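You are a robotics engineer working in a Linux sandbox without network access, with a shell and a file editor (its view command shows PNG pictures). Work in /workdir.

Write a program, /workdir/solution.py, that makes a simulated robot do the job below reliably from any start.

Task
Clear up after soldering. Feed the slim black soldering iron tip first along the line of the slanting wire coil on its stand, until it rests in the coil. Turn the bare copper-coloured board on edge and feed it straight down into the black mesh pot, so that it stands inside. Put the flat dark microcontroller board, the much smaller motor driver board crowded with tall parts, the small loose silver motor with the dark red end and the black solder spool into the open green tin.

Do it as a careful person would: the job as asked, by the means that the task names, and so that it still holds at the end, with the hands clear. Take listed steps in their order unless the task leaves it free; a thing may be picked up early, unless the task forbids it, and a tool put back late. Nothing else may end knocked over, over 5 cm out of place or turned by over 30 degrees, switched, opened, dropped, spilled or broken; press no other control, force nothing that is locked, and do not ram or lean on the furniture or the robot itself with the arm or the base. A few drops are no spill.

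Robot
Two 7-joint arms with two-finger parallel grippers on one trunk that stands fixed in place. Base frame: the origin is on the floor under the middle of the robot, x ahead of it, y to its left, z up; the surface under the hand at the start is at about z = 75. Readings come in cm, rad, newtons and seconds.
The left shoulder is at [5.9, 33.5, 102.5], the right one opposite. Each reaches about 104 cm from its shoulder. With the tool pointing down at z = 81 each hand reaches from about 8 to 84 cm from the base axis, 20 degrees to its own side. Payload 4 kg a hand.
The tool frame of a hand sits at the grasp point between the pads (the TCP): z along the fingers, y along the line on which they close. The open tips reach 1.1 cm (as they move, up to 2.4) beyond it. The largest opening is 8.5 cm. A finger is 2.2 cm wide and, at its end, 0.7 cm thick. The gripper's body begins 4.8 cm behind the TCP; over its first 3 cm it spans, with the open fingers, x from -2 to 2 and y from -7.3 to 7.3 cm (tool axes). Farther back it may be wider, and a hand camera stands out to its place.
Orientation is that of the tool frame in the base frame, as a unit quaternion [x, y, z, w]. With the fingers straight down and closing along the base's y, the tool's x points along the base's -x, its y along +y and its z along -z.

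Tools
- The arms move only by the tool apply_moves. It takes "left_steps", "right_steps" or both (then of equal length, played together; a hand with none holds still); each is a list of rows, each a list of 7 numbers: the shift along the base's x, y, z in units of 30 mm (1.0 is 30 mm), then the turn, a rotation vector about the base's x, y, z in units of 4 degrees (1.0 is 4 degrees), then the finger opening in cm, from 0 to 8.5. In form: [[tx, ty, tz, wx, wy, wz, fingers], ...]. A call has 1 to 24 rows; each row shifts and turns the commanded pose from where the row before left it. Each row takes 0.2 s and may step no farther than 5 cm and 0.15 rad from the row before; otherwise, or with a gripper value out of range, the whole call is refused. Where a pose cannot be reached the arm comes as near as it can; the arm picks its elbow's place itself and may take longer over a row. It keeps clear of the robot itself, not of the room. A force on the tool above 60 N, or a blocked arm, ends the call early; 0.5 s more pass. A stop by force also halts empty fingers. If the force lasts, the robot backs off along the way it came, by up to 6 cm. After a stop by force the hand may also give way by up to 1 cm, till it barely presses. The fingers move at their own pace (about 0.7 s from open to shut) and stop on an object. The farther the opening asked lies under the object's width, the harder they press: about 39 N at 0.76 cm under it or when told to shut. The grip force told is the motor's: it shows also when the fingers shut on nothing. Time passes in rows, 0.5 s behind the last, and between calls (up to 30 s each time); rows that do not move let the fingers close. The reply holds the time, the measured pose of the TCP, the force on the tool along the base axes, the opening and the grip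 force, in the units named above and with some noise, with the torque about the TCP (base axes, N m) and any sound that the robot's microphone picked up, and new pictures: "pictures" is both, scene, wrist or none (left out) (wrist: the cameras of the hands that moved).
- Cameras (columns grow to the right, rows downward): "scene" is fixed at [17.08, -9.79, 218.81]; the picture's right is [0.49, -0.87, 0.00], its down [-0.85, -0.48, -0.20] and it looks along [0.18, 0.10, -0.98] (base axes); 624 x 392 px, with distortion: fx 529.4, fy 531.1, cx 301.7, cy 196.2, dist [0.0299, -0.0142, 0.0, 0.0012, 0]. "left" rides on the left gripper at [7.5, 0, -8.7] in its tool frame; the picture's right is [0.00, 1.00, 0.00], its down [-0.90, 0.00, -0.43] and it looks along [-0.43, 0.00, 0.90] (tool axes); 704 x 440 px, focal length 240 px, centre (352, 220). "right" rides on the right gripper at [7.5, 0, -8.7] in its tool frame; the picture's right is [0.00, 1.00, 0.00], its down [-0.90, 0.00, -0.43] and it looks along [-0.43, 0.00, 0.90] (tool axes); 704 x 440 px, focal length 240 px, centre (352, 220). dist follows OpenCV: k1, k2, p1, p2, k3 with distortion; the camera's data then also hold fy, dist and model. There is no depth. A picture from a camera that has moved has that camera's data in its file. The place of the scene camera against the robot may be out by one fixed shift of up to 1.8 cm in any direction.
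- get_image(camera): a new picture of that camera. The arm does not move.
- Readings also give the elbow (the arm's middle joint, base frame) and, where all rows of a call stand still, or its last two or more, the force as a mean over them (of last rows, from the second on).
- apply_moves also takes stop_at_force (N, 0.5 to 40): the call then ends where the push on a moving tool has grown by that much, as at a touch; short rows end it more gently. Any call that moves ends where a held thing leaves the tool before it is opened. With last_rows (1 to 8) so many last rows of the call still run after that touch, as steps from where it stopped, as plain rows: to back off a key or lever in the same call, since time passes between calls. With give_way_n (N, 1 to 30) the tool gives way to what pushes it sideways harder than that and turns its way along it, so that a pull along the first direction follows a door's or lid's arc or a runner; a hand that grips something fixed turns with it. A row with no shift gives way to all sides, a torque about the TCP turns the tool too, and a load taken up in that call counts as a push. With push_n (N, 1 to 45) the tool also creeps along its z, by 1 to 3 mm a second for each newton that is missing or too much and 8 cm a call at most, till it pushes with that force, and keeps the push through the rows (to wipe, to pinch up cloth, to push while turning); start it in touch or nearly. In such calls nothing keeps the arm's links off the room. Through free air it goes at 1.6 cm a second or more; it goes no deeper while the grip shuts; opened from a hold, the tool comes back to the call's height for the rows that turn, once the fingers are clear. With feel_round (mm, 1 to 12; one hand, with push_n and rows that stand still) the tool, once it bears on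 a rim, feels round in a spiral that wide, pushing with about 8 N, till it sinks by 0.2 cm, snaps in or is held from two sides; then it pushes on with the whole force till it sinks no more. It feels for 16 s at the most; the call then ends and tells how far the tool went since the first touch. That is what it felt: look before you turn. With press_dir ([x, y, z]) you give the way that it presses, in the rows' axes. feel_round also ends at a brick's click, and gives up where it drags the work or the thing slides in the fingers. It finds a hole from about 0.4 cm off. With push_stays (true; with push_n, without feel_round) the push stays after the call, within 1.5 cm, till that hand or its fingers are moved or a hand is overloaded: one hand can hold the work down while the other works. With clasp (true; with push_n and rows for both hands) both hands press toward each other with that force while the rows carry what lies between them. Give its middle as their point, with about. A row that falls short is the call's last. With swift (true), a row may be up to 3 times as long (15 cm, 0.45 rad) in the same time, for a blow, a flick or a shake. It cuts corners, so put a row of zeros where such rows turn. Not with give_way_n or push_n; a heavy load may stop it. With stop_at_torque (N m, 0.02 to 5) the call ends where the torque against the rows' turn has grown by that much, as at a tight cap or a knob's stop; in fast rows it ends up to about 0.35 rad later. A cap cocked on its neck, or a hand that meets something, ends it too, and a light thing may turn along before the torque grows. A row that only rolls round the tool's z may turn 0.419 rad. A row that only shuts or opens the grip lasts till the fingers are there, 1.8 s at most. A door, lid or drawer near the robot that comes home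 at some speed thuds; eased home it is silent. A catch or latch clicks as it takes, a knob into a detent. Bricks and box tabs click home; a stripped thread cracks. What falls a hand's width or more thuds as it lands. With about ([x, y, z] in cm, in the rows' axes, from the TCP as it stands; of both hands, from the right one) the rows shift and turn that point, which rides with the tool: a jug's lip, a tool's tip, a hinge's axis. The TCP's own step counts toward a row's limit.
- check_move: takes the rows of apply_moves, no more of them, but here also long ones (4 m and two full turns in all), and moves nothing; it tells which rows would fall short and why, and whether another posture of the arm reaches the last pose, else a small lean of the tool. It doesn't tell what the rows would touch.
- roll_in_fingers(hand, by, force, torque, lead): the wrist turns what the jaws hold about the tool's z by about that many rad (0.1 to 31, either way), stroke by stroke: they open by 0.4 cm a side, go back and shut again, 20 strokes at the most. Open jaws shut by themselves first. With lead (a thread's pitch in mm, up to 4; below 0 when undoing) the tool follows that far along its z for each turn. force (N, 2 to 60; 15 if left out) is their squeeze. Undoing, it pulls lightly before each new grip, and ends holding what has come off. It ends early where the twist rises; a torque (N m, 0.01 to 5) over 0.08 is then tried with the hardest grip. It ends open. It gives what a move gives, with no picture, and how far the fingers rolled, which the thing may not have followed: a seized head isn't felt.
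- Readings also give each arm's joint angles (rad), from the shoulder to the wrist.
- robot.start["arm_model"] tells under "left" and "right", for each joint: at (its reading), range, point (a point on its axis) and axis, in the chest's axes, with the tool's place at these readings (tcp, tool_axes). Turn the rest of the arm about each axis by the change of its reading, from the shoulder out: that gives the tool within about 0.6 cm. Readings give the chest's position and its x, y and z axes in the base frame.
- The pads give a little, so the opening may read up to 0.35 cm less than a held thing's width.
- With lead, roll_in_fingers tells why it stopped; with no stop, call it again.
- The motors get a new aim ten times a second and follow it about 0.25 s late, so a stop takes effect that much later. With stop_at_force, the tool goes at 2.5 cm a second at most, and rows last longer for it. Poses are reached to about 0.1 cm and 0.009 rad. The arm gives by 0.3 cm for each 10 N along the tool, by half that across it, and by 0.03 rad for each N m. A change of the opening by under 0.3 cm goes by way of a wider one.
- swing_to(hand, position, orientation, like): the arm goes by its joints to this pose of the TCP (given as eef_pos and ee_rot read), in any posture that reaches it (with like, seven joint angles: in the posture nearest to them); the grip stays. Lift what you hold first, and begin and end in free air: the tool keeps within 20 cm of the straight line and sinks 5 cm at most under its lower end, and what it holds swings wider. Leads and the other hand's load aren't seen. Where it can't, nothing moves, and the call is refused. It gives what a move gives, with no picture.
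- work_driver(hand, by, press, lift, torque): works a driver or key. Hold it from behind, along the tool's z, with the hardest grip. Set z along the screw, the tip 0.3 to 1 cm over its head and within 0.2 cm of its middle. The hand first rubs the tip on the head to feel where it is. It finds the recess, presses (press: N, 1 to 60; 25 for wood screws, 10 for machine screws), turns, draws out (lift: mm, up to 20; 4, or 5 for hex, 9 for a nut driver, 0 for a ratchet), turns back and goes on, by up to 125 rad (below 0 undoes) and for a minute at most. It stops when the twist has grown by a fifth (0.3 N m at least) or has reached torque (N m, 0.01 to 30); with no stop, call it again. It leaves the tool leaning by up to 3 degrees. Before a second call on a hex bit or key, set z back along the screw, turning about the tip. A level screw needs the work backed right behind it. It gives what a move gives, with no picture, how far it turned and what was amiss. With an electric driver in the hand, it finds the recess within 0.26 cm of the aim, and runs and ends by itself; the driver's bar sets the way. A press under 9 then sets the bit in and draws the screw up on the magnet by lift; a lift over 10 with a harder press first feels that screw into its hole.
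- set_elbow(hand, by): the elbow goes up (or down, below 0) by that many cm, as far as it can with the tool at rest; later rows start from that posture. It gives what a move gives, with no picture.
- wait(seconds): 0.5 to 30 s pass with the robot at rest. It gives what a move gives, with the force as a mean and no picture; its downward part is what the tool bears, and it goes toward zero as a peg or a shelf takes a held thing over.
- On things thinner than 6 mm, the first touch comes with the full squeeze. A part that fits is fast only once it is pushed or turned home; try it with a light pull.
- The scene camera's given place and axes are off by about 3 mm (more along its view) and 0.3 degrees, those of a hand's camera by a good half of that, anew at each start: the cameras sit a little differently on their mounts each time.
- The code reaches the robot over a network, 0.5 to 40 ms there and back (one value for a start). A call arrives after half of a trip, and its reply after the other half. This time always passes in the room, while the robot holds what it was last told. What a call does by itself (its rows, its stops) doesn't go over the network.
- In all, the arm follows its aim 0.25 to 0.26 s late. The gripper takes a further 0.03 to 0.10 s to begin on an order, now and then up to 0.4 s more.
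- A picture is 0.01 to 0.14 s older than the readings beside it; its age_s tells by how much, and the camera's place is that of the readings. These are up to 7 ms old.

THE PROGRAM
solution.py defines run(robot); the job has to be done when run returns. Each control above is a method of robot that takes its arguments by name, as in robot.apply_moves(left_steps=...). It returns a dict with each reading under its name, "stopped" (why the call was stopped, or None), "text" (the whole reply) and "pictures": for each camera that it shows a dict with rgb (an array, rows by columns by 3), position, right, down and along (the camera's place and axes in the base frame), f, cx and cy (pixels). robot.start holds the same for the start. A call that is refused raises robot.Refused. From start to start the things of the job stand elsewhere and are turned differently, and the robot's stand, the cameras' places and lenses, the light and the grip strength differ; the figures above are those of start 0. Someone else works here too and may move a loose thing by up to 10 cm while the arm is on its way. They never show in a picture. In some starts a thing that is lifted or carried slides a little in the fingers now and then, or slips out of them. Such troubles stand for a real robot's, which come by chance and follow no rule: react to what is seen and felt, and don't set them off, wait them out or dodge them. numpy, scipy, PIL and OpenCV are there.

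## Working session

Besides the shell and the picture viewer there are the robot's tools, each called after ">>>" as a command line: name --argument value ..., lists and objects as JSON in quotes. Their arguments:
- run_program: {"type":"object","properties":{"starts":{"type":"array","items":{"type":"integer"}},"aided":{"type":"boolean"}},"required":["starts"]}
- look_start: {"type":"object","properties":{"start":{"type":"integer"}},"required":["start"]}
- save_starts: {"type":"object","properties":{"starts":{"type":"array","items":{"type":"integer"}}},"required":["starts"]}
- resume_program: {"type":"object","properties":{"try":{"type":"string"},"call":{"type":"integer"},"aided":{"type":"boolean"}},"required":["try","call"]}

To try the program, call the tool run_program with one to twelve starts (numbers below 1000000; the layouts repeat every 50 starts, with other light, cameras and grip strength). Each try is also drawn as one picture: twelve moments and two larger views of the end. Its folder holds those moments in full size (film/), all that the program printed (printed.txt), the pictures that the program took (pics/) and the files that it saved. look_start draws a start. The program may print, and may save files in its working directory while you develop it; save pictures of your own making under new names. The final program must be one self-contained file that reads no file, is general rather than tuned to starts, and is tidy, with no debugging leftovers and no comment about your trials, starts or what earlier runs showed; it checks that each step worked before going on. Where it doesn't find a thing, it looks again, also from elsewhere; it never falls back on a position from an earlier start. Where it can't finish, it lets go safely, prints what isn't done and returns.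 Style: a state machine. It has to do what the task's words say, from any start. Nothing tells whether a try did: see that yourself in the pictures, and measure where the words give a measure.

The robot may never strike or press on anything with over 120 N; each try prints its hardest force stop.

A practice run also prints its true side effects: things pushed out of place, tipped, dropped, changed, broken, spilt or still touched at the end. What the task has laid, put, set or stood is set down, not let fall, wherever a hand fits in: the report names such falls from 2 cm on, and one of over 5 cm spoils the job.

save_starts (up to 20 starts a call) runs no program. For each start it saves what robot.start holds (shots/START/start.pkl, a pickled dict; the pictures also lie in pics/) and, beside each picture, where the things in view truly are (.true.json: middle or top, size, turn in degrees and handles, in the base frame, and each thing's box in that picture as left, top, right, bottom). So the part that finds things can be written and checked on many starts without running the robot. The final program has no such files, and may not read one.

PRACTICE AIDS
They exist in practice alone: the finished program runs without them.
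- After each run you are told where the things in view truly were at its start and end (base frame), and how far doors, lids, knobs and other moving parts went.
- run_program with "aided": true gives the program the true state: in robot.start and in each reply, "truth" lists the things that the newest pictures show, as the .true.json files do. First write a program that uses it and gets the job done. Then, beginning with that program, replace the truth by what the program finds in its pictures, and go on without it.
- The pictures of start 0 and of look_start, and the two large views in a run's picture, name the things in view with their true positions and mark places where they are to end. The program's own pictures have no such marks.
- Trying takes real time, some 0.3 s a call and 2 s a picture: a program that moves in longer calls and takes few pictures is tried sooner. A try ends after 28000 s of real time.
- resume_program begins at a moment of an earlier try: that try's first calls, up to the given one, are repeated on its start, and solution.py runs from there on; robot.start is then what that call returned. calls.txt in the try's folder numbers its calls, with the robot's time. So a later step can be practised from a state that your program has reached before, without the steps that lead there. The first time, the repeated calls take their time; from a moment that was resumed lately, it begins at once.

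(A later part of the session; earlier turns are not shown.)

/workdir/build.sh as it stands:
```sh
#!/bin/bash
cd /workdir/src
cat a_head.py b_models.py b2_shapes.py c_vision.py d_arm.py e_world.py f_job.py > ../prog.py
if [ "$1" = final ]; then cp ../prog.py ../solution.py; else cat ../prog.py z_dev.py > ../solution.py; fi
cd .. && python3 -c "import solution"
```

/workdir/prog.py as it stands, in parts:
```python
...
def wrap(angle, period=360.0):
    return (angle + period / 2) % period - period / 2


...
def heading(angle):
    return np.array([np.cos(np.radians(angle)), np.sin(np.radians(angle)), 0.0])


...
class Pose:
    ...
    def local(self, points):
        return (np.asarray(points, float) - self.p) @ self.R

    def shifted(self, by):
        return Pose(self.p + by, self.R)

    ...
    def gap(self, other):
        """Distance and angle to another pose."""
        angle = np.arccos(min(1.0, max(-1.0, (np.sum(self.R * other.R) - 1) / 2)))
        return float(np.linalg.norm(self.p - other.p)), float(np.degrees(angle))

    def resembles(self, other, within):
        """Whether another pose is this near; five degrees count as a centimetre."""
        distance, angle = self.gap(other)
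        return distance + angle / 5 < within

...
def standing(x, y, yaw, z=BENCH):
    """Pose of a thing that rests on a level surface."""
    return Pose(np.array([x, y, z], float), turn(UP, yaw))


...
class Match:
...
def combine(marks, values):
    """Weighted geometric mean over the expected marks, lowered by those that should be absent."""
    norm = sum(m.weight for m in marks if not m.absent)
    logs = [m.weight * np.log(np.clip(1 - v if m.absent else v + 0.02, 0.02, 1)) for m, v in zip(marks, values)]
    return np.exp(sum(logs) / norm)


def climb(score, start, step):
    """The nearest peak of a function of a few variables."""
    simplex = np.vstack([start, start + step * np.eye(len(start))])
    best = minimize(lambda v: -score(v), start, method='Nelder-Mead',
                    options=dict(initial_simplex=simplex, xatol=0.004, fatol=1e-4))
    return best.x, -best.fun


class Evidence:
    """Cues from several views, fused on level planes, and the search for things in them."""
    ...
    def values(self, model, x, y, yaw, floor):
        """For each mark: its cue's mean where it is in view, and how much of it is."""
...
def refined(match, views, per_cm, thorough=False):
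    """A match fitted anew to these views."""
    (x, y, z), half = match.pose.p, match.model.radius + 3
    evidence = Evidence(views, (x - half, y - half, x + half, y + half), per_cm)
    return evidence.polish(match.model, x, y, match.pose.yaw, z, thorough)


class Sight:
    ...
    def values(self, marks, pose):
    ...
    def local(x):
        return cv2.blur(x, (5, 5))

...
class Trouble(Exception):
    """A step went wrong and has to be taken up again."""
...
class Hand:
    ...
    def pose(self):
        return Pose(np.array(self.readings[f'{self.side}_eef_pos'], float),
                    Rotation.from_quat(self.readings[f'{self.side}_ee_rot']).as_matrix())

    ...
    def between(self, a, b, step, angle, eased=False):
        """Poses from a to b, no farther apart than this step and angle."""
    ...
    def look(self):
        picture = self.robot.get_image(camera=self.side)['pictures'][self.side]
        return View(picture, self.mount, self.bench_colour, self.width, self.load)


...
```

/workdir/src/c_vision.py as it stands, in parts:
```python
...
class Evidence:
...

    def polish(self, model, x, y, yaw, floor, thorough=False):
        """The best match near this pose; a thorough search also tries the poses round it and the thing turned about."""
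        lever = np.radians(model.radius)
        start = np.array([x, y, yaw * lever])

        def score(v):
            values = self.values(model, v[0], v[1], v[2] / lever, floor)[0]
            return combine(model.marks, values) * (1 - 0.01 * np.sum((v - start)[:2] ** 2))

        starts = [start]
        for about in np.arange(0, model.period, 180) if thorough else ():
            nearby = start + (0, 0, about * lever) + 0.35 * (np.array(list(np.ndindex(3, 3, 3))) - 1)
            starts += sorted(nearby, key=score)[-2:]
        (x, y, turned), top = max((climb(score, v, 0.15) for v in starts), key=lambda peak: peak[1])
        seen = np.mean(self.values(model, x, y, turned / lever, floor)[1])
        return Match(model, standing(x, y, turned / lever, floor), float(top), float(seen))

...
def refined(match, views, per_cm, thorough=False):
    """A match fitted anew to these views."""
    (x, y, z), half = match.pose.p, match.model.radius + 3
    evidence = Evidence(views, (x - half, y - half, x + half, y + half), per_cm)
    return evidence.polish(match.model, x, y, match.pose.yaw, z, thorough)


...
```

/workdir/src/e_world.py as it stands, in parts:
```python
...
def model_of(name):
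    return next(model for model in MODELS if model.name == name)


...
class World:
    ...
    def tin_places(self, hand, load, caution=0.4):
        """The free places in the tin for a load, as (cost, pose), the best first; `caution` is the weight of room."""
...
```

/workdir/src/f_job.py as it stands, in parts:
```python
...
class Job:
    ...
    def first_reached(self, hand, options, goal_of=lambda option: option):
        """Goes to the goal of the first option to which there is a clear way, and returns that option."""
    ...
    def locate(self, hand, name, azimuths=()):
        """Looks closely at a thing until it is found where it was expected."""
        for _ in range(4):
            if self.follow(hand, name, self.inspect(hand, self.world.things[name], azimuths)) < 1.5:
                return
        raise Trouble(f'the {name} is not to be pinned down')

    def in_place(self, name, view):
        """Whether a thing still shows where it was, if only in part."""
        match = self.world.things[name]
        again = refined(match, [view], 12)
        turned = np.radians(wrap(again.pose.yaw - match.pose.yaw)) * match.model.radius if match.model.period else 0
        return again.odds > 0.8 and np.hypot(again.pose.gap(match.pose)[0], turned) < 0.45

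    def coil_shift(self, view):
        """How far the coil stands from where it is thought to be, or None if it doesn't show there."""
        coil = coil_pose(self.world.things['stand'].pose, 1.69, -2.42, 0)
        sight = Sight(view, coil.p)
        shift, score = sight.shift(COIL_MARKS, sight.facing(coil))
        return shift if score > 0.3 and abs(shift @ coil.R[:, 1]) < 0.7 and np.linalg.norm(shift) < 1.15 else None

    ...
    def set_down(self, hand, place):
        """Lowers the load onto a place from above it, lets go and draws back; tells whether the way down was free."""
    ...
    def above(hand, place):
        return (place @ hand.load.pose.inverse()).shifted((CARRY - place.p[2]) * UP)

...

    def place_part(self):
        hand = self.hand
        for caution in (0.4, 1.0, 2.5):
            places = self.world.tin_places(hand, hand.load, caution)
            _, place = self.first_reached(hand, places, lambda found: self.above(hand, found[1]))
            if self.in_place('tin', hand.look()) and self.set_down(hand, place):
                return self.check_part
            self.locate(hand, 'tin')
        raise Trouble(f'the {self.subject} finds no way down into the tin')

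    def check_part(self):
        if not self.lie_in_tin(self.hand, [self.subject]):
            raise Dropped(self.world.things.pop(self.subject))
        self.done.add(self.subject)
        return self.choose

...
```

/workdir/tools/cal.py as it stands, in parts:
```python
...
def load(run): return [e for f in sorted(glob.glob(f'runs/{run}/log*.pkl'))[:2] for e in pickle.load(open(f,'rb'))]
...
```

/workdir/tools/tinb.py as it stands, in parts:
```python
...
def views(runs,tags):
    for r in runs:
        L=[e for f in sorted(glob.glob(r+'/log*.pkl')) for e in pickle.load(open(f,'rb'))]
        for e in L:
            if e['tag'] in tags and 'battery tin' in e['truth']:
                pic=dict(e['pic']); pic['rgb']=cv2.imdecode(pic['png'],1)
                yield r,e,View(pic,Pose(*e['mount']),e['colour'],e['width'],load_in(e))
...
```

```bash
cd /workdir && cat src/b_models.py src/b2_shapes.py; cat tools/tinb.py; cat tools/setb.sh tools/show.sh
```

```text
# ---------------------------------------------------------------- what the things look like

@dataclass(frozen=True)
class Mark:
    """Points, at one height in a thing's own frame, where a cue is expected (or ruled out)."""
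    cue: str
    z: float
    points: np.ndarray
    weight: float = 1.0
    normals: np.ndarray = None                  # directions across an edge, in rad
    absent: bool = False


def segment(a, b, spacing=0.12):
    count = max(2, int(np.linalg.norm(np.subtract(b, a)) / spacing))
    return np.linspace(a, b, count)


def edges(z, lines, weight=1.0, absent=False):
    parts = [segment(a, b) for a, b in lines]
    normals = [np.full(len(p), np.arctan2(*(p[-1] - p[0])[::-1]) + np.pi / 2) for p in parts]
    return Mark('edge', z, np.vstack(parts), weight, np.concatenate(normals), absent)


def outline(x, y, corner=0.0):
    """The sides of a rectangle with these half sizes."""
    a, b = x - corner, y - corner
    return [((-a, y), (a, y)), ((-a, -y), (a, -y)), ((x, -b), (x, b)), ((-x, -b), (-x, b))]


def circle(radius, spacing=0.12):
    angles = np.linspace(0, 2 * np.pi, max(6, int(2 * np.pi * radius / spacing)), endpoint=False)
    return radius * np.column_stack([np.cos(angles), np.sin(angles)])


def rings(z, radii, weight=1.0):
    points = np.vstack([circle(r) for r in radii])
    return Mark('edge', z, points, weight, np.arctan2(points[:, 1], points[:, 0]))


def patch(cue, z, boxes, weight=1.0, absent=False):
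    """A cue that fills boxes given as (x0, x1, y0, y1)."""
    points = []
    for x0, x1, y0, y1 in boxes:
        spacing = max(0.12, np.sqrt((x1 - x0) * (y1 - y0) / 600))
        xs, ys = (np.linspace(a, b, max(1, round((b - a) / spacing)) + 1) for a, b in ((x0, x1), (y0, y1)))
        points += itertools.product(xs, ys)
    return Mark(cue, z, np.array(points), weight, absent=absent)


def stroke(cue, z, lines, weight=1.0, absent=False):
    return Mark(cue, z, np.vstack([segment(a, b) for a, b in lines]), weight, absent=absent)


def border(cue, z, x, y, weight=1.0, absent=False):
    return stroke(cue, z, outline(x, y), weight, absent)


def hoop(cue, z, radii, weight=1.0, absent=False):
    return Mark(cue, z, np.vstack([circle(r) for r in radii]), weight, absent=absent)


@dataclass(frozen=True, eq=False)
class Model:
    """A thing in one of its resting positions; its frame is under its middle, on the surface."""
    name: str
    size: tuple
    marks: tuple
    period: float                               # turn after which it looks the same; 0 if round
    sure: float                                 # score from which a match counts
    round: bool = False
    tumbled: bool = False                       # whether it only comes to lie like this by a fall

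    @property
    def radius(self):
        return max(np.linalg.norm(m.points, axis=1).max() for m in self.marks)


COIL_SLANT = 55.0
COIL_AXIS = np.array([np.cos(np.radians(COIL_SLANT)), 0.0, np.sin(np.radians(COIL_SLANT))])
COIL_SEAT = np.array([-1.89, 0.0, 1.2])         # where the tip comes to rest, in the stand's frame
COIL_LENGTH = 5.7
COIL_MOUTH = COIL_SEAT + COIL_LENGTH * COIL_AXIS


def coil_slice(z, half):
    x = COIL_SEAT[0] + (z - COIL_SEAT[2]) / np.tan(np.radians(COIL_SLANT))
    return patch('brass', z, [(x - half, x + half, -half, half)], 0.6)


def blade_edges(z, side):
    """The leading or trailing edges of the drone's propeller, which reaches out over the bench."""
    widths = ((1.8, 0.5), (4.0, 0.9), (5.8, 1.15), (7.5, 1.05), (9.4, 0.72), (11.0, 0.25))
    return edges(z, [((end * a[0], end * side * a[1]), (end * b[0], end * side * b[1]))
                     for end in (1, -1) for a, b in zip(widths, widths[1:])])


MODELS = [
    Model('tin', (17.0, 13.0, 5.0), (
        edges(5.0, outline(8.4, 6.4, 0.8)),
        patch('green', 3.5, [(-8, 8, -6, 6)]),
        border('green', 5.0, 8.0, 6.0),
        border('green', 5.0, 9.1, 7.1, absent=True)), 180, 0.55),
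    Model('board', (5.0, 6.6, 0.16), (
        edges(0.16, outline(2.5, 3.3)),
        patch('copper', 0.16, [(-2.3, 2.3, -3.1, 3.1)]),
        border('copper', 0.16, 2.3, 3.1),
        border('copper', 0.16, 2.9, 3.7, 2, absent=True)), 180, 0.6),
    Model('pot', (8.0, 8.0, 9.8), (
        rings(9.8, (3.72, 4.0), 3),
        rings(0.3, (3.75, 3.95)),
        hoop('coloured', 9.8, (3.86,), 2, absent=True)), 0, 0.33, round=True),
    Model('stand', (6.0, 3.0, 6.4), (
        edges(0.3, outline(3.0, 1.5)),
        coil_slice(2.05, 0.4), coil_slice(3.5, 0.5), coil_slice(5.0, 0.6),
        border('brass', 3.5, 3.4, 2.2, 2, absent=True)), 360, 0.55),
    Model('iron', (12.5, 1.3, 1.3), (
        edges(0.65, [((-5.8, 0.6), (-0.5, 0.66)), ((0.8, 0.52), (3.3, 0.52))], 0.7),
        edges(0.65, [((-5.8, -0.6), (-0.5, -0.66)), ((0.8, -0.52), (3.3, -0.52))], 0.7),
        edges(0.65, [((3.8, y), (6.0, y / 3)) for y in (-0.2, 0.2)]),
        edges(0.65, [((3.55, -0.5), (3.55, 0.5))], 0.5),
        edges(0.65, [((-6.25, -0.3), (-6.25, 0.3))], 0.3),
        stroke('white', 0.65, [((3.7, 0), (6.0, 0))], 0.7),
        stroke('dark', 0.65, [((-1.0, y), (3.3, y)) for y in (-0.36, 0.36)], 0.7),
        edges(0.65, [((4.0, y), (6.0, y)) for y in (-0.65, 0.65)], absent=True),
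        edges(0.65, [((6.6, y), (7.6, y)) for y in (-0.2, 0.2)], absent=True),
        edges(0.65, [((-7.6, y), (-6.7, y)) for y in (-0.6, -0.2, 0.2, 0.6)], absent=True),
        edges(0.65, [((-6.0, y), (6.0, y)) for y in (-1.4, 1.4)], absent=True),
        stroke('white', 0.65, [((6.6, 0), (7.6, 0))], absent=True),
        stroke('busy', 0.65, [((4.2, y), (6.0, y)) for y in (-0.65, 0.65)], 2, absent=True),
        stroke('coloured', 0.65, [((-6.0, 0), (6.0, 0))], 2, absent=True)), 360, 0.4),
    Model('controller', (5.6, 6.9, 1.4), (
        edges(0.3, outline(2.8, 3.45)),
        patch('blue', 0.3, [(-2.5, 2.5, -3.3, 2.9)]),
        border('blue', 0.3, 3.3, 3.95, 2, absent=True),
        patch('brass', 1.05, [(-2.7, -2.55, -1.1, 3.1)], 0.4),
        patch('brass', 1.05, [(2.55, 2.7, -1.1, 3.1)], 0.4),
        patch('white', 0.65, [(-1.25, -0.45, -1.55, -1.25), (-0.2, 1.0, -2.15, -1.85),
                             (-1.5, -1.0, -3.3, -2.8)], 0.4)), 360, 0.36),
    Model('driver', (4.4, 2.4, 2.7), (
        patch('busy', 1.5, [(-1.6, 1.7, -0.8, 0.8)]),
        stroke('brass', 1.5, [((-1.85, 0.6), (-1.25, 0.0))]),
        stroke('brass', 2.05, [((-1.3, 0.0), (0.1, 0.85))]),
        stroke('brass', 2.4, [((0.7, 0.5), (1.1, 0.25)), ((1.2, -0.7), (1.4, -0.9))], 0.7),
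        stroke('white', 2.4, [((-0.3, -0.55), (1.4, 0.0)), ((0.3, 0.2), (0.55, -0.25))]),
        stroke('white', 1.5, [((1.6, -0.1), (2.0, -0.1))], 0.5),
        patch('red', 0.65, [(-0.9, -0.3, 0.25, 0.6)], 0.7),
        patch('blue', 0.3, [(-1.1, 0.0, -1.1, -0.75), (0.0, 1.5, 0.9, 1.15)]),
        edges(0.3, [((-1.2, y), (1.5, y)) for y in (-1.2, 1.2)], 0.5),
        border('busy', 1.5, 2.9, 1.9, 2, absent=True),
        border('copper', 1.5, 2.9, 1.9, 3, absent=True),
        stroke('white', 2.05, [((-1.3, 0.0), (0.0, 0.8))], absent=True),
        stroke('brass', 2.4, [((-0.1, -0.5), (0.9, -0.2))], absent=True)), 360, 0.46),
    Model('motor', (2.4, 2.8, 2.4), (
        edges(1.5, [((x, -1.3), (x, 1.3)) for x in (-1.22, 1.22)]),
        edges(1.5, [((x, 1.7), (x, 2.2)) for x in (-0.13, 0.13)], 0.12),
        patch('white', 2.05, [(-0.6, 0.6, -0.9, 1.25)], 0.8),
        patch('red', 2.05, [(-1.1, 1.1, -1.45, -1.1)]),
        edges(2.05, [((-0.9, y), (0.9, y)) for y in (-0.3, 0.2, 0.7)], absent=True),
        patch('coloured', 2.05, [(-0.8, 0.8, -0.6, 1.1)], 1.5, absent=True),
        patch('white', 1.5, [(-1.9, -1.6, -1.5, 1.5), (1.6, 1.9, -1.5, 1.5), (-1.2, 1.2, -2.0, -1.5)], 2, absent=True),
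        patch('red', 2.05, [(-2.4, -1.7, -1.6, -0.9), (1.7, 2.4, -1.6, -0.9), (-1.0, 1.0, -2.8, -2.1), (-0.8, 0.8, -0.5, 1.1)],
              3, absent=True)), 360, 0.41),
    Model('spool', (4.4, 4.4, 3.4), (
        rings(2.05, (2.17,)),
        rings(2.05, (1.62,)),
        hoop('brass', 2.05, (0.12, 0.3), 0.7),
        hoop('dark', 2.05, (1.2, 1.9), 1.5),
        hoop('brass', 2.05, (1.2, 1.9), 2, absent=True)), 0, 0.55, round=True),
    Model('propeller', (22.8, 2.4, 24.3), (
        blade_edges(22.0, -1),
        blade_edges(22.6, 1),
        hoop('brass', 20.0, (0.9, 1.2), 0.7),
        stroke('coloured', 22.6, [((3 * x, 0), (9 * x, 0)) for x in (1, -1)], absent=True),
        stroke('busy', 22.6, [((6 * x, 0), (9 * x, 0)) for x in (1, -1)], absent=True)), 180, 0.35),
    Model('controller', (5.6, 6.9, 1.4), (      # on its back
        edges(1.2, outline(2.8, 3.45)),
        patch('blue', 1.2, [(-2.5, 2.5, -3.2, 3.2)]),
        patch('busy', 1.2, [(-1.8, 1.8, -1.8, 1.8)], 2, absent=True),
        border('blue', 1.2, 3.3, 3.95, 2, absent=True)), 180, 0.45, tumbled=True),
    Model('driver', (4.4, 4.4, 2.4), (          # on its side
        hoop('busy', 1.5, (0.4, 0.8, 1.2), 2),
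        hoop('brass', 1.5, (0.4, 0.8, 1.2, 1.6), 0.3),
        hoop('white', 1.5, (0.4, 0.8, 1.2, 1.6), 0.3),
        hoop('busy', 1.5, (2.5, 3.0), 6, absent=True)), 0, 0.4, round=True, tumbled=True),
    Model('motor', (2.4, 2.4, 2.8), (           # on its end
        rings(2.7, (1.15,)),
        hoop('white', 2.7, (0.4, 0.8)),
        hoop('busy', 2.7, (0.6,), absent=True),
        hoop('white', 2.7, (1.7, 2.0), 3, absent=True)), 0, 0.58, round=True, tumbled=True),
    Model('spool', (4.6, 4.6, 3.4), (           # on its head
        rings(2.3, (2.1,), 2),
        rings(2.3, (0.55,)),
        hoop('busy', 2.3, (1.1, 1.5), 3, absent=True),
        hoop('coloured', 2.3, (1.1, 1.5), 3, absent=True)), 0, 0.38, round=True, tumbled=True),
]


# Marks for things that don't lie level. The coil's are in the frame of the iron that rests in it.
COIL_MARKS = (patch('brass', 0.6, [(0.7, 3.3, -0.65, 0.65)]),
              stroke('brass', 0.6, [((0.5, y), (3.5, y)) for y in (-1.1, 1.1)], 2, absent=True),
              stroke('brass', 0.6, [((0.0, -0.6), (0.0, 0.6))], 2, absent=True))
HANDLE_MARKS = (edges(0.6, [((-5.6, 0.62), (-0.2, 0.64))]),
                edges(0.6, [((-5.6, -0.62), (-0.2, -0.64))]),
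                edges(0.6, [((-6.25, -0.3), (-6.25, 0.3))], 0.3),
                edges(0.6, [((-5.6, y), (-0.2, y)) for y in (-1.4, 1.4)], absent=True))
SHADED_BOARD_MARKS = (patch('coloured', 0.08, [(-2.3, 2.3, -3.1, 3.1)]),
                      border('coloured', 0.08, 2.2, 3.0),
                      border('coloured', 0.08, 3.0, 4.1, 2, absent=True))

# ---------------------------------------------------------------- shapes and grasps

CAMERA = Pose(np.array([7.5, 0.0, -8.7]), turn([0, 1, 0], -25.5) @ turn(UP, 90))     # in its tool frame
TIN_FLOOR = POT_FLOOR = BENCH + 0.4
POT_RIM, POT_RADIUS = BENCH + 9.8, 3.72
SHOULDER = np.array([3.5, 0.0, 0.6])            # where the iron's handle ends, in its frame


def tip_reach(opening):
    """How far the finger tips stand out beyond the TCP."""
    return np.sqrt(5.75 ** 2 - (opening / 2 - 0.55) ** 2) - 3.3


@functools.lru_cache(maxsize=256)
def gripper_boxes(opening):
    """Boxes (x0, y0, z0, x1, y1, z1) round the hand, in the tool frame and mirrored in y."""
    pad, tip = opening / 2, tip_reach(opening)
    levels = np.linspace(tip - 4.8, -6.5, 4)
    widths = np.linspace(pad + 3.1, 6.3 + 0.12 * opening, 4)
    return np.array([
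        (-1.1, pad, tip - 0.7, 1.1, pad + 0.7, tip),
        (-1.1, pad, tip - 3.0, 1.1, pad + 1.3, tip - 0.7),
        (-1.1, pad, tip - 3.7, 1.1, pad + 1.9, tip - 3.0),
        (-1.8, pad, tip - 4.2, 1.8, pad + 2.3, tip - 3.7),
        (-1.9, pad, tip - 4.8, 1.9, pad + 2.7, tip - 4.2),
        *((-2.0, pad * (1 - k / 3), levels[k], 2.0, widths[k], levels[k - 1]) for k in range(1, 4)),
        (-2.0, 0.0, -9.0, 2.0, widths[-1], -6.5),
        (-3.8, 0.0, -14.0, 3.8, 3.8, -7.8),
        (3.8, 0.0, -11.4, 9.8, 1.9, -8.2),
        (-5.6, 0.0, -11.6, -3.8, 1.8, -8.2),
        (3.5, 0.0, -16.5, 8.0, 4.5, -14.0),
        (-4.7, 0.0, -37.0, 4.7, 4.7, -14.0)])


def corners(box):
    return np.array(list(itertools.product(*np.reshape(box, (2, 3)).T)))


def bounds(model):
    x, y, z = model.size
    return np.array([-x / 2, -y / 2, 0, x / 2, y / 2, z])


def box_distance(points, boxes):
    """Distance of each point from the nearest of the boxes."""
    squares = 0
    for axis, values in enumerate(np.ascontiguousarray(points.T)):
        squares = squares + np.maximum(np.maximum(boxes[:, [axis]] - values, values - boxes[:, [axis + 3]]), 0) ** 2
    return np.sqrt(squares.min(axis=0))


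def edge_points(boxes, spacing):
    """Points on the edges of some of the hand's boxes, on both sides."""
    points = np.vstack([segment(a, b, spacing) for box in boxes
                        for a, b in itertools.combinations(corners(box), 2) if np.sum(a != b) == 1])
    return np.vstack([points, points * (1, -1, 1)])


def finger_points(opening):
    """Points on the fingers and the front of the gripper, in the tool frame."""
    return edge_points(gripper_boxes(opening)[:9], 0.4)


def surface(model):
    """Points on a thing's walls and top, in its own frame."""
    x, y, z = np.array(model.size) * (0.5, 0.5, 1)
    if model.name == 'stand':
        across = np.array([np.cross([0, 1, 0], COIL_AXIS), [0, 1, 0]])
        coil = [COIL_SEAT + s * COIL_AXIS + circle(0.85, 0.6) @ across for s in np.linspace(-0.5, COIL_LENGTH, 10)]
        plate = np.vstack([segment((*a, 0.3), (*b, 0.3), 0.5) for a, b in outline(x, y)])
        return np.vstack([plate, *coil])
    if model.name == 'propeller':
        hub = [np.column_stack([circle(1.6, 0.5), np.full(20, h)]) for h in np.arange(15.5, z)]
        return np.vstack([*hub, *(segment((-x, side * y / 2, 22.3), (x, side * y / 2, 22.3), 0.5) for side in (1, -1))])
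    loops = []
    scales = {'tin': (1, 0.965), 'pot': (1,)}.get(model.name, (1, 0.6, 0.2))
    for scale in scales:
        loop = circle(x, 0.5) if model.round else np.vstack([segment(a, b, 0.45) for a, b in outline(x, y)])
        heights = np.arange(z, 0, -0.9) if scale > 0.9 else [z]
        loops += [np.column_stack([loop * scale, np.full(len(loop), h)]) for h in heights]
    return np.vstack(loops)


@dataclass(frozen=True)
class Grasp:
    tool: Pose                                  # in the thing's frame
    width: float
    opening: float
    cost: float
    slack: float = 0.5                          # by how much the width may turn out otherwise


def grasps(azimuths, width, point, lowest, pitches, rolls=(0,), spare=(1.8, 0.9), cost=0.0, slack=0.5):
    """Grasps round a point of a thing that leave the fingers `lowest` above the surface."""
    for azimuth, pitch, roll, extra in itertools.product(azimuths, pitches, rolls, spare):
        R = pointing_down(azimuth, pitch, roll)
        depth = (point[2] - lowest - 1.1 * abs(R[2, 0]) - (width / 2 + extra / 2 + 0.3) * abs(R[2, 1])) / -R[2, 2]
        tool = Pose(np.array(point) + R[:, 2] * (depth - tip_reach(width)), R)
        lean = abs(pitch - pitches[0]) + max(-pitch - 12, 0) + 1.5 * abs(roll)
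        yield Grasp(tool, width, min(width + extra, 8.5), cost + lean / 25 + 0.6 * (spare[0] - extra), slack)


def edge_grasps(azimuths, width, cost=0.0):
    """Grasps of the thin board: the hand leans, so that a corner of each pad bites its edge."""
    for azimuth, pitch in itertools.product(azimuths, (-20, 20)):
        R = pointing_down(azimuth, pitch)
        corner = np.array([-1.1 * np.sign(pitch), 0, tip_reach(width + 0.7)])
        yield Grasp(Pose(-R @ corner, R), width, width + 0.7, cost)


@functools.cache
def grasps_of(model):
    leans, all_round = (0, 12, -12, 24, -24, 34, -34), range(0, 360, 15)
    if model.tumbled and model.round:
        width, spare, slack = {'driver': (3.2, 3.0, 1.5), 'motor': (2.4, 1.8, 0.5), 'spool': (4.4, 2.4, 1.0)}[model.name]
        return [*grasps(all_round, width, (0, 0, 1.2), 0.25, leans, spare=(spare, spare - 0.9), slack=slack)]
    return [*itertools.chain(*{
        'iron': [grasps((0,), 1.2, (-0.9, 0, 0.6), 0.08, (10, 0, 18), spare=(1.6, 0.8))],
        'board': [edge_grasps((90, 270), 5.0), edge_grasps((0, 180), 6.6, cost=1.5)],
        'controller': [grasps((90, 270), 5.6, (0, 0.3, 0.7), 0.12, leans),
                       grasps((0, 180), 6.9, (0, 0, 0.7), 0.12, leans, spare=(1.4, 0.9), cost=2.0)],
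        # From the side it is taken off its middle, where a pad would be caught between two of its stiff wires.
        'driver': [grasps((90, 270), 4.3, (0, 0, 1.3), 0.25, leans),
                   *(grasps((0, 180), 2.3, (x, 0, 1.3), 0.25, leans, (0, 10, -10), cost=0.4) for x in (0.75, -0.75))],
        'motor': [grasps((90, 270), 2.4, (0, 0, 1.2), 0.2, leans, (0, 10, -10, 20, -20))],
        'spool': [grasps(all_round, 4.4, (0, 0, 1.2), 0.25, leans)]}[model.name])]


@dataclass(frozen=True)
class Load:
    """A thing in a hand."""
    model: Model
    pose: Pose                                  # in the tool frame
    width: float


class Obstacles:
    """Points that the hand has to keep away from, each with a margin of its own."""

    def __init__(self, things, clutter, *more):
        points = [match.pose.apply(SURFACES[match.model]) for match in things]
        self.points = np.vstack([*points, *more, clutter])
        self.margins = np.zeros(len(self.points))
        self.margins[len(self.points) - len(clutter):] = np.where(clutter[:, 2] > BENCH + 12, 2.0, 0.0)

    def room(self, tool, opening, load=None):
        """Free room round the hand and what it holds, up to 3 cm."""
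        q = tool.local(self.points)
        near = (abs(q[:, 0] - 1) < 14) & (abs(q[:, 1]) < 11) & (abs(q[:, 2] + 15) < 27)
        q, margins = q[near], self.margins[near]
        distance = box_distance(np.column_stack([q[:, 0], abs(q[:, 1]), q[:, 2]]), gripper_boxes(round(opening, 1)))
        if load:
            distance = np.minimum(distance, solid_distance(load.model, load.pose.local(q)))
        return float(np.min(distance - margins, initial=3.0))

    def gaps(self, frame, grid, levels):
        """For each level and each cell of a grid in this frame, the distance to all that comes up so far."""
        q = frame.local(self.points)
        cells = np.round((q[:, 1::-1] - grid.origin[::-1]) * grid.per_cm).astype(int)
        inside = np.all((cells >= 0) & (cells < grid.shape), axis=1) & (q[:, 2] < levels[-1] + 4)
        tops = np.full(grid.shape, -9.0, np.float32)
        np.maximum.at(tops, tuple(cells[inside].T), q[inside, 2])
        tops = cv2.morphologyEx(tops, cv2.MORPH_CLOSE, np.ones((int(1.5 * grid.per_cm) | 1,) * 2, np.uint8))
        return np.array([cv2.distanceTransform(np.uint8(tops < z), cv2.DIST_L2, 5) for z in levels]) / grid.per_cm


def solid_distance(model, points):
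    """Distance from a thing of points given in its frame."""
    if model.round:
        points = np.column_stack([np.hypot(*points[:, :2].T), np.zeros(len(points)), points[:, 2]])
    return box_distance(points, bounds(model)[None])


def lowest_point(tool, opening, load=None):
    boxes = gripper_boxes(round(opening, 1))
    up = tool.R[2] * (1, -np.sign(tool.R[2, 1]), 1)
    low = tool.p[2] + np.minimum(boxes[:, :3] * up, boxes[:, 3:] * up).sum(axis=1).min()
    return min(low, (tool @ load.pose).apply(corners(bounds(load.model)))[:, 2].min()) if load else low


SURFACES = {model: surface(model) for model in MODELS}

from tools.eye import *
import glob
def views(runs,tags):
    for r in runs:
        L=[e for f in sorted(glob.glob(r+'/log*.pkl')) for e in pickle.load(open(f,'rb'))]
        for e in L:
            if e['tag'] in tags and 'battery tin' in e['truth']:
                pic=dict(e['pic']); pic['rgb']=cv2.imdecode(pic['png'],1)
                yield r,e,View(pic,Pose(*e['mount']),e['colour'],e['width'],load_in(e))
if __name__=='__main__':
    out=[]
    for r,e,v in views(sorted(glob.glob('runs/03[356]_*')),('place_part','check_part')):
        t=e['truth']['battery tin']; P=standing(*t['centre'][:2],t['yaw'])
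        m=refined(Match(model_of('tin'),P,1),[v],12); d=P.local(m.pose.p)[:2]; c=P.local(v.pose.p)
        out.append([*c,*d,wrap(m.pose.yaw-P.yaw),m.score,m.seen,e['load'] is not None,int(r.split('start')[1])])
    out=np.array(out); np.save('/tmp/tinb.npy',out)
    for ld in (0,1):
        o=out[out[:,7]==ld]; print(ld,len(o),'rms',o[:,3:6].std(0),'mean',o[:,3:6].mean(0),'max',abs(o[:,3:6]).max(0))
        for k in (0,1): print('  slope',np.polyfit(o[:,k]/(o[:,2]-5),o[:,3+k],1))
    print(out[np.hypot(out[:,3],out[:,4])>0.3])
#!/bin/bash
# setbacks and oddities of a batch
for d in runs/$1_*; do echo "== $d"; grep -B${2:-4} -A1 -E "^(controller|spool|driver|motor|iron|board|survey):" $d/log.txt | grep -v "check " | cut -c1-140 | sed -e 's/stopped in row [0-9]* ([a-z]* hand): the force on the tool change[d ]*/STOP /'; grep -E "WRIST|lean|covered" $d/log.txt | cut -c1-60 | tr '\n' ';' | tr -s ' '; echo; done
#!/bin/bash
# condensed log: drops repeated check lines
awk '/check (left|right) hand would/{c++; if(c<=1) print substr($0,1,150); next} {if(c>1) print "      (+" c-1 " checks)"; c=0; print substr($0,1,170)}' $(ls runs/$1/log.txt 2>/dev/null || echo runs/$1/printed.txt) | sed -e 's/stopped in row [0-9]* ([a-z]* hand): the force on the tool changed */STOP /'
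```

```bash
cd /workdir && ls -la runs/036_start59 | head -30; cat tools/eye.py; python3 - <<'E'
import pickle,glob,collections
L=[e for f in sorted(glob.glob('runs/036_start59/log*.pkl')) for e in pickle.load(open(f,'rb'))]
print(collections.Counter(e['tag'] for e in L))
print([k for k in L[-1]['truth']])
E
```

```text
total 30500
drwxr-xr-x  4 agent agent    4096 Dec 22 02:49 .
drwxr-xr-x 78 agent agent    4096 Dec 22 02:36 ..
-rw-r--r--  1 agent agent    8503 Jan  1  1970 calls.txt
-rw-r--r--  1 agent agent   70264 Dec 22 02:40 clutter.pkl
drwxr-xr-x  2 agent agent    4096 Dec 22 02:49 film
-rw-r--r--  1 agent agent 1548005 Jan  1  1970 film.png
-rw-r--r--  1 agent agent   10595 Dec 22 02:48 log.txt
-rw-r--r--  1 agent agent 8728046 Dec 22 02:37 log00.pkl
-rw-r--r--  1 agent agent 8803888 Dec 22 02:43 log01.pkl
-rw-r--r--  1 agent agent 8375713 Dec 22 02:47 log02.pkl
-rw-r--r--  1 agent agent 3133607 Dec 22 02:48 log03.pkl
drwxr-xr-x  2 agent agent    4096 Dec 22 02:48 pics
-rw-r--r--  1 agent agent      42 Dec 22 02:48 printed.txt
-rw-r--r--  1 agent agent   64849 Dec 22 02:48 qs.pkl
-rw-r--r--  1 agent agent  333810 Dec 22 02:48 snaps.pkl
-rw-r--r--  1 agent agent  113945 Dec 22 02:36 solution.py
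import numpy as np,time,sys,os,pickle
from tools.dat import *
from prog import *
TR={'tin':'battery tin','board':'copper perfboard','pot':'pen pot','stand':'iron stand','iron':'cordless soldering iron','controller':'microcontroller board','driver':'motor driver board','motor':'small brushed motor','spool':'solder spool'}
def tpose(T,n):
    t=T[TR[n]]; return t['centre'][0],t['centre'][1],t['yaw']+(90 if n=='iron' else 0)
def err(m,T):
    x,y,a=tpose(T,m.model.name); return np.hypot(m.pose.p[0]-x,m.pose.p[1]-y),(wrap(m.pose.yaw-a,m.model.period) if m.model.period else 0)
I=Pose(np.zeros(3))
np.set_printoptions(precision=2,suppress=True,linewidth=200)
def load_in(s): return s['load'] and Load(MODELS[s['load'][0]],Pose(*s['load'][1:3]),s['load'][3])
def view(s,L):
    last=[x for x in L if x['cam']==s['cam']][-1]
    return View(s['pic'],Pose(*last['mount']),last['colour'],s['width'],load_in(s))
_log=log
def log(run):
    L=_log(run)
    if 'mount' not in L[0]:
        for cam in ('left','right'):
            M=[s for s in L if s['cam']==cam]
            for s in M: s['width']=float(np.clip(s['rd'][cam+'_grip_width'],0,8.5)); s['load']=None; s['mount']=(np.zeros(3),np.eye(3))
            col=bench_colour([View(s['pic'],I,np.full(3,40.),s['width']) for s in M if s['tag']=='survey'])
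            for s in M: s['colour']=col
    return L
Counter({'survey': 40, 'place_part': 12, 'take_part': 10, 'take_iron': 5, 'check_part': 4, 'move_aside': 3, 'check_board': 3, 'take_board': 2, 'review': 2, 'aim_iron': 1, 'leave_iron': 1, 'feed_board': 1})
['cordless soldering iron', 'iron stand coil_top', 'copper perfboard', 'pen pot_top', 'microcontroller board', 'battery tin_top', 'motor driver board', 'small brushed motor', 'solder spool', 'battery tin', 'pen pot', 'iron stand', 'anticlockwise propeller', 'round data plug', 'front left motor', 'data cable', 'earphone splitter', 'quadcopter', 'black wire offcut', 'bag of resistors', 'broken propeller', 'transmitter power switch', 'yaw trim slider', 'roll trim slider', 'pitch stick', 'usb plug', 'bench brush', 'kitchen scale tare button', 'sprung minus contact', 'iron power switch', 'roll gimbal', 'battery pack', 'radio transmitter', 'earbud cord', 'bind button', 'two pin plug']
```

```bash
cd /workdir && sed -i 's/out\[:,7\]==ld/out[:,8]==ld/' tools/tinb.py && time python3 -m tools.tinb 2>&1 | tail -40; python3 - <<'E'
import pickle,glob,collections
L=[e for f in sorted(glob.glob('runs/036_start59/log*.pkl')) for e in pickle.load(open(f,'rb'))]
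print(L[-1]['truth']['battery tin'],L[-1]['truth']['battery tin_top'])
for e in L:
    if e['tag']=='place_part': print(e['n'],e['things']['tin'][1].round(2), e['truth'].get('battery tin',{}).get('centre'))
E
```

```text
0 97 rms [0.27 0.51 0.45] mean [-0.07  0.05  0.23] max [2.26 4.93 1.74]
  slope [ 0.19 -0.05]
  slope [0.22 0.  ]
1 83 rms [0.09 0.09 0.45] mean [-0.01  0.02  0.07] max [0.34 0.18 1.83]
  slope [-0.01 -0.01]
  slope [0.03 0.01]
[[ 16.01 -13.86  40.72  -0.31   0.13   0.69   0.77   0.91   0.    57.  ]
 [  0.07  -1.97  40.95  -0.32  -0.21   0.63   0.86   0.97   0.    57.  ]
 [  1.7  -30.59  43.79  -0.4   -0.03  -1.74   0.67   0.7    0.    57.  ]
 [-14.25  38.37  40.74  -0.45   0.32   0.98   0.6    0.59   0.    57.  ]
 [-18.34  49.25  40.68  -1.08   0.43   1.34   0.16   0.06   0.    57.  ]
 [-27.56  51.46  43.93  -2.26   4.93   0.19   0.5    0.19   0.    57.  ]
 [ 12.01   0.51  17.17   0.34  -0.08  -0.53   0.81   0.32   1.    63.  ]]
{'name': 'battery tin', 'centre': [62.4, 19.3, 77.5], 'size': [17.0, 13.0, 5.0], 'yaw': -14.0, 'tilt': 0, 'foot_top_z': [75.0, 80.0]} {'name': 'battery tin', 'top': [62.4, 19.3, 75.4], 'size': [16.4, 12.4], 'yaw': -14.0}
236 [62.55 19.07 75.  ] [62.4, 19.3, 77.5]
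239 [62.55 19.07 75.  ] [62.4, 19.3, 77.5]
242 [62.48 19.51 75.  ] [62.4, 19.3, 77.5]
245 [62.48 19.51 75.  ] [62.4, 19.3, 77.5]
248 [62.49 19.57 75.  ] [62.4, 19.3, 77.5]
251 [62.49 19.57 75.  ] [62.4, 19.3, 77.5]
274 [62.36 19.44 75.  ] [62.4, 19.3, 77.5]
277 [62.36 19.44 75.  ] [62.4, 19.3, 77.5]
280 [62.49 19.52 75.  ] [62.4, 19.3, 77.5]
304 [62.41 19.25 75.  ] [62.4, 19.3, 77.5]
329 [62.43 19.22 75.  ] [62.4, 19.3, 77.5]
354 [62.42 19.26 75.  ] [62.4, 19.3, 77.5]
real	0m25.308s
user	0m22.973s
sys	0m2.894s
```

```bash
cd /workdir && cat > tools/tinc.py <<'E'
from tools.tinb import *
for r,e,v in views(sys.argv[1:],('place_part','check_part')):
    t=e['truth']['battery tin']; P=standing(*t['centre'][:2],t['yaw'])
    k=e['things']['tin']; M=Match(model_of('tin'),Pose(k[1],k[2]),1)
    m=refined(M,[v],12); d=P.local(m.pose.p)[:2]; c=P.local(v.pose.p)
    print(e['n'],e['cam'],e['load'] is not None,'cam',c,'belief',P.local(M.pose.p)[:2],round(wrap(M.pose.yaw-P.yaw,180),1),'fit',d,round(wrap(m.pose.yaw-P.yaw,180),1),round(m.odds,2),round(m.seen,2))
E
python3 -m tools.tinc runs/036_start59; grep mount runs/036_start59/log.txt
```

```text
236 left True cam [11.49 -0.62 17.37] belief [ 0.2  -0.19] 0.1 fit [ 0.82 -0.1 ] 0.3 1.61 0.37
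239 left True cam [ 3.81  9.87 24.57] belief [ 0.2  -0.19] 0.1 fit [0.03 0.23] -0.1 1.73 0.8
242 left True cam [10.94 -0.08 17.26] belief [0.03 0.22] -0.0 fit [ 0.6  -0.09] 0.3 1.66 0.38
245 left True cam [ 3.73 10.22 24.72] belief [0.03 0.22] -0.0 fit [0.03 0.28] -0.1 1.73 0.81
248 left True cam [11.07  0.07 17.14] belief [0.03 0.28] 0.0 fit [ 0.37 -0.12] 0.6 1.61 0.37
251 left True cam [ 3.59 10.3  24.81] belief [0.03 0.28] 0.0 fit [0.03 0.24] -0.0 1.73 0.82
274 left True cam [11.31  0.15 17.38] belief [-0.07  0.13] 1.8 fit [ 0.88 -0.11] 0.6 1.59 0.38
277 left True cam [ 3.19 10.18 24.68] belief [-0.07  0.13] 1.8 fit [-0.06  0.15] 1.9 1.66 0.82
280 left True cam [10.96  0.05 17.18] belief [0.04 0.24] -0.1 fit [-0.01 -0.06] -0.3 1.44 0.36
287 left False cam [ 4.02  0.04 26.7 ] belief [0.04 0.24] -0.1 fit [-0.05  0.03] 1.2 1.65 0.95
304 left True cam [ 0.51 -0.04 19.25] belief [ 0.02 -0.05] -0.0 fit [ 0.2  -0.04] 0.1 1.67 0.59
312 left False cam [ 3.97 -0.02 26.81] belief [ 0.02 -0.05] -0.0 fit [ 0.05 -0.07] 0.0 1.64 0.94
329 left True cam [ -2.42 -11.61  17.58] belief [ 0.05 -0.07] 0.1 fit [ 0.01 -0.15] 0.1 1.57 0.39
337 left False cam [-0.14 -3.86 26.67] belief [ 0.05 -0.07] 0.1 fit [ 0.03 -0.03] 0.0 1.62 0.97
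354 left True cam [-3.84 11.22 18.07] belief [ 0.03 -0.03] 0.0 fit [-0.01  0.13] 0.2 1.26 0.42
364 left False cam [ 0.32  3.88 26.77] belief [ 0.03 -0.03] 0.0 fit [ 0.07 -0.02] 0.0 1.58 0.97
   mount right [ 0.09 -0.17 -0.26] [-0.01 -0.03  0.04]
   mount left [ 0.17 -0.04 -0.06] [ 0.15 -0.05 -0.02]
```

```bash
cd /workdir && cat > tools/tind.py <<'E'
from tools.tinb import *
rng=np.random.default_rng(0)
def judge(M,v):
    (x,y,z),half=M.pose.p,M.model.radius+3
    ev=Evidence([v],(x-half,y-half,x+half,y+half),12); lever=np.radians(M.model.radius); start=np.array([x,y,M.pose.yaw*lever]); out=[]
    for st in (0.01,0.15,0.4):
        f=lambda q: combine(M.model.marks,ev.values(M.model,q[0],q[1],q[2]/lever,z)[0])*(1-st*np.sum((q-start)**2))
        q,top=climb(f,start,0.15); out+=[top/M.model.sure,np.linalg.norm(q-start)]
    return out
R={d:[] for d in (0,0.7,1.2,2.5,5)}
for r,e,v in views(sorted(glob.glob('runs/03[356]_*')),('place_part',)):
    if e['load'] is None: continue
    k=e['things']['tin']; M=Match(model_of('tin'),Pose(k[1],k[2]),1)
    for d in R:
        R[d].append(judge(replace(M,pose=M.pose.shifted(d*heading(rng.uniform(0,360)))),v))
for d,o in R.items():
    o=np.array(o); print(d,len(o),[[round(np.mean((o[:,2*k]>t)&(o[:,2*k+1]<g)),2) for t,g in ((0.8,0.45),(0.8,0.6),(1.0,0.6),(1.1,9))] for k in range(3)])
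print(np.sort(np.array(R[0])[:,4])[:10],np.sort(np.array(R[0])[:,5])[-10:])
E
python3 -m tools.tind
```

```text
0 83 [[np.float64(0.89), np.float64(0.92), np.float64(0.92), np.float64(1.0)], [np.float64(0.95), np.float64(0.99), np.float64(0.99), np.float64(1.0)], [np.float64(0.99), np.float64(1.0), np.float64(1.0), np.float64(1.0)]]
0.7 83 [[np.float64(0.3), np.float64(0.48), np.float64(0.42), np.float64(0.9)], [np.float64(0.42), np.float64(0.66), np.float64(0.6), np.float64(0.89)], [np.float64(0.61), np.float64(0.86), np.float64(0.73), np.float64(0.78)]]
1.2 83 [[np.float64(0.28), np.float64(0.37), np.float64(0.29), np.float64(0.73)], [np.float64(0.36), np.float64(0.51), np.float64(0.37), np.float64(0.58)], [np.float64(0.48), np.float64(0.66), np.float64(0.48), np.float64(0.43)]]
2.5 83 [[np.float64(0.16), np.float64(0.19), np.float64(0.07), np.float64(0.18)], [np.float64(0.19), np.float64(0.28), np.float64(0.12), np.float64(0.05)], [np.float64(0.28), np.float64(0.3), np.float64(0.11), np.float64(0.06)]]
5 83 [[np.float64(0.01), np.float64(0.04), np.float64(0.02), np.float64(0.11)], [np.float64(0.02), np.float64(0.05), np.float64(0.04), np.float64(0.05)], [np.float64(0.04), np.float64(0.06), np.float64(0.04), np.float64(0.04)]]
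[1.13 1.17 1.18 1.19 1.19 1.21 1.22 1.23 1.24 1.25] [0.24 0.25 0.25 0.27 0.32 0.32 0.32 0.33 0.41 0.47]
```

```bash
cd /workdir && sed -i 's/np.sum((q-start)\*\*2))/np.sum((q-start)[:2]**2))/; s/((0.8,0.45),(0.8,0.6),(1.0,0.6),(1.1,9))/((0.8,0.45),(1.0,0.6),(1.05,0.55),(1.1,0.6))/; s/round(np.mean(\(.*\)),2) for t/round(float(np.mean(\1)),2) for t/' tools/tind.py && python3 -m tools.tind; grep -n "in_place\|refined(" src/*.py; cat tools/ed.py
```

```text
0 83 [[0.89, 0.92, 0.92, 0.92], [0.92, 0.98, 0.96, 0.98], [0.98, 0.99, 0.99, 0.99]]
0.7 83 [[0.3, 0.41, 0.33, 0.39], [0.42, 0.54, 0.49, 0.53], [0.53, 0.7, 0.64, 0.66]]
1.2 83 [[0.28, 0.3, 0.25, 0.25], [0.35, 0.4, 0.34, 0.3], [0.42, 0.43, 0.36, 0.31]]
2.5 83 [[0.13, 0.07, 0.04, 0.04], [0.18, 0.12, 0.1, 0.05], [0.28, 0.12, 0.08, 0.05]]
5 83 [[0.01, 0.02, 0.02, 0.01], [0.02, 0.05, 0.02, 0.04], [0.04, 0.04, 0.02, 0.04]]
[1.17 1.18 1.19 1.19 1.22 1.22 1.24 1.24 1.25 1.25] [0.27 0.27 0.29 0.29 0.32 0.35 0.35 0.44 0.49 0.85]
src/c_vision.py:266:def refined(match, views, per_cm, thorough=False):
src/e_world.py:247:    def tin_places(self, hand, load, caution=0.4):
src/f_job.py:196:    def in_place(self, name, view):
src/f_job.py:199:        again = refined(match, [view], 12)
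src/f_job.py:365:                judged[kind] = next(world.tin_places(hand, load), None)
src/f_job.py:440:                match = self.world.things[name] = refined(match, everything, 6, thorough=True)
src/f_job.py:638:            places = self.world.tin_places(hand, hand.load, caution)
src/f_job.py:640:            if self.in_place('tin', hand.look()) and self.set_down(hand, place):
src/z_dev.py:88:    after(Job,'in_place',lambda r,j,n,v: print(f'   [{spy.n}] in_place',n,r))

def sub(path, old, new):
    path='/workdir/src/'+path
    s=open(path).read(); assert s.count(old)==1, (path, old[:60], s.count(old)); open(path,'w').write(s.replace(old,new))
def between(path, a, b, new):
    path='/workdir/src/'+path
    s=open(path).read(); assert s.count(a)==1,(path,a,s.count(a)); i=s.index(a); j=s.index(b,i+1) if b else len(s); open(path,'w').write(s[:i]+new+s[j:])
```

```bash
cd /workdir && python3 - <<'E'
from tools.ed import *
sub('c_vision.py','''    def polish(self, model, x, y, yaw, floor, thorough=False):
        """The best match near this pose; a thorough search also tries the poses round it and the thing turned about."""''','''    def polish(self, model, x, y, yaw, floor, thorough=False, stiffness=0.01):
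        """The best match near this pose; a thorough search also tries the poses round it and the thing turned about."""''')
sub('c_vision.py','(1 - 0.01 * np.sum((v - start)[:2] ** 2))','(1 - stiffness * np.sum((v - start)[:2] ** 2))')
sub('c_vision.py','def refined(match, views, per_cm, thorough=False):','def refined(match, views, per_cm, **options):')
sub('c_vision.py','return evidence.polish(match.model, x, y, match.pose.yaw, z, thorough)','return evidence.polish(match.model, x, y, match.pose.yaw, z, **options)')
between('f_job.py','    def in_place(self, name, view):','    def coil_shift','''    def in_place(self, name, view):
        """Whether a thing still shows where it was, if only in part."""
        match = self.world.things[name]
        again = refined(match, [view], 12, stiffness=0.4)
        turned = np.radians(wrap(again.pose.yaw - match.pose.yaw)) * match.model.radius
        return again.sure and np.hypot(again.pose.gap(match.pose)[0], turned) < 0.55

''')
between('f_job.py','    def place_part(self):','    def check_part','''    def place_part(self):
        hand, confirmed = self.hand, False
        for caution in (0.4, 1.0, 2.5):
            tin = self.world.things['tin'].pose
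            places = self.world.tin_places(hand, hand.load, caution)
            _, place = self.first_reached(hand, places, lambda found: self.above(hand, found[1]))
            if (confirmed or self.in_place('tin', hand.look())) and self.set_down(hand, place):
                return self.check_part
            self.locate(hand, 'tin')
            confirmed = tin.resembles(self.world.things['tin'].pose, 1.0)
        raise Trouble(f'the {self.subject} finds no way down into the tin')

''')
E
./build.sh
```

```text
(no output)
```

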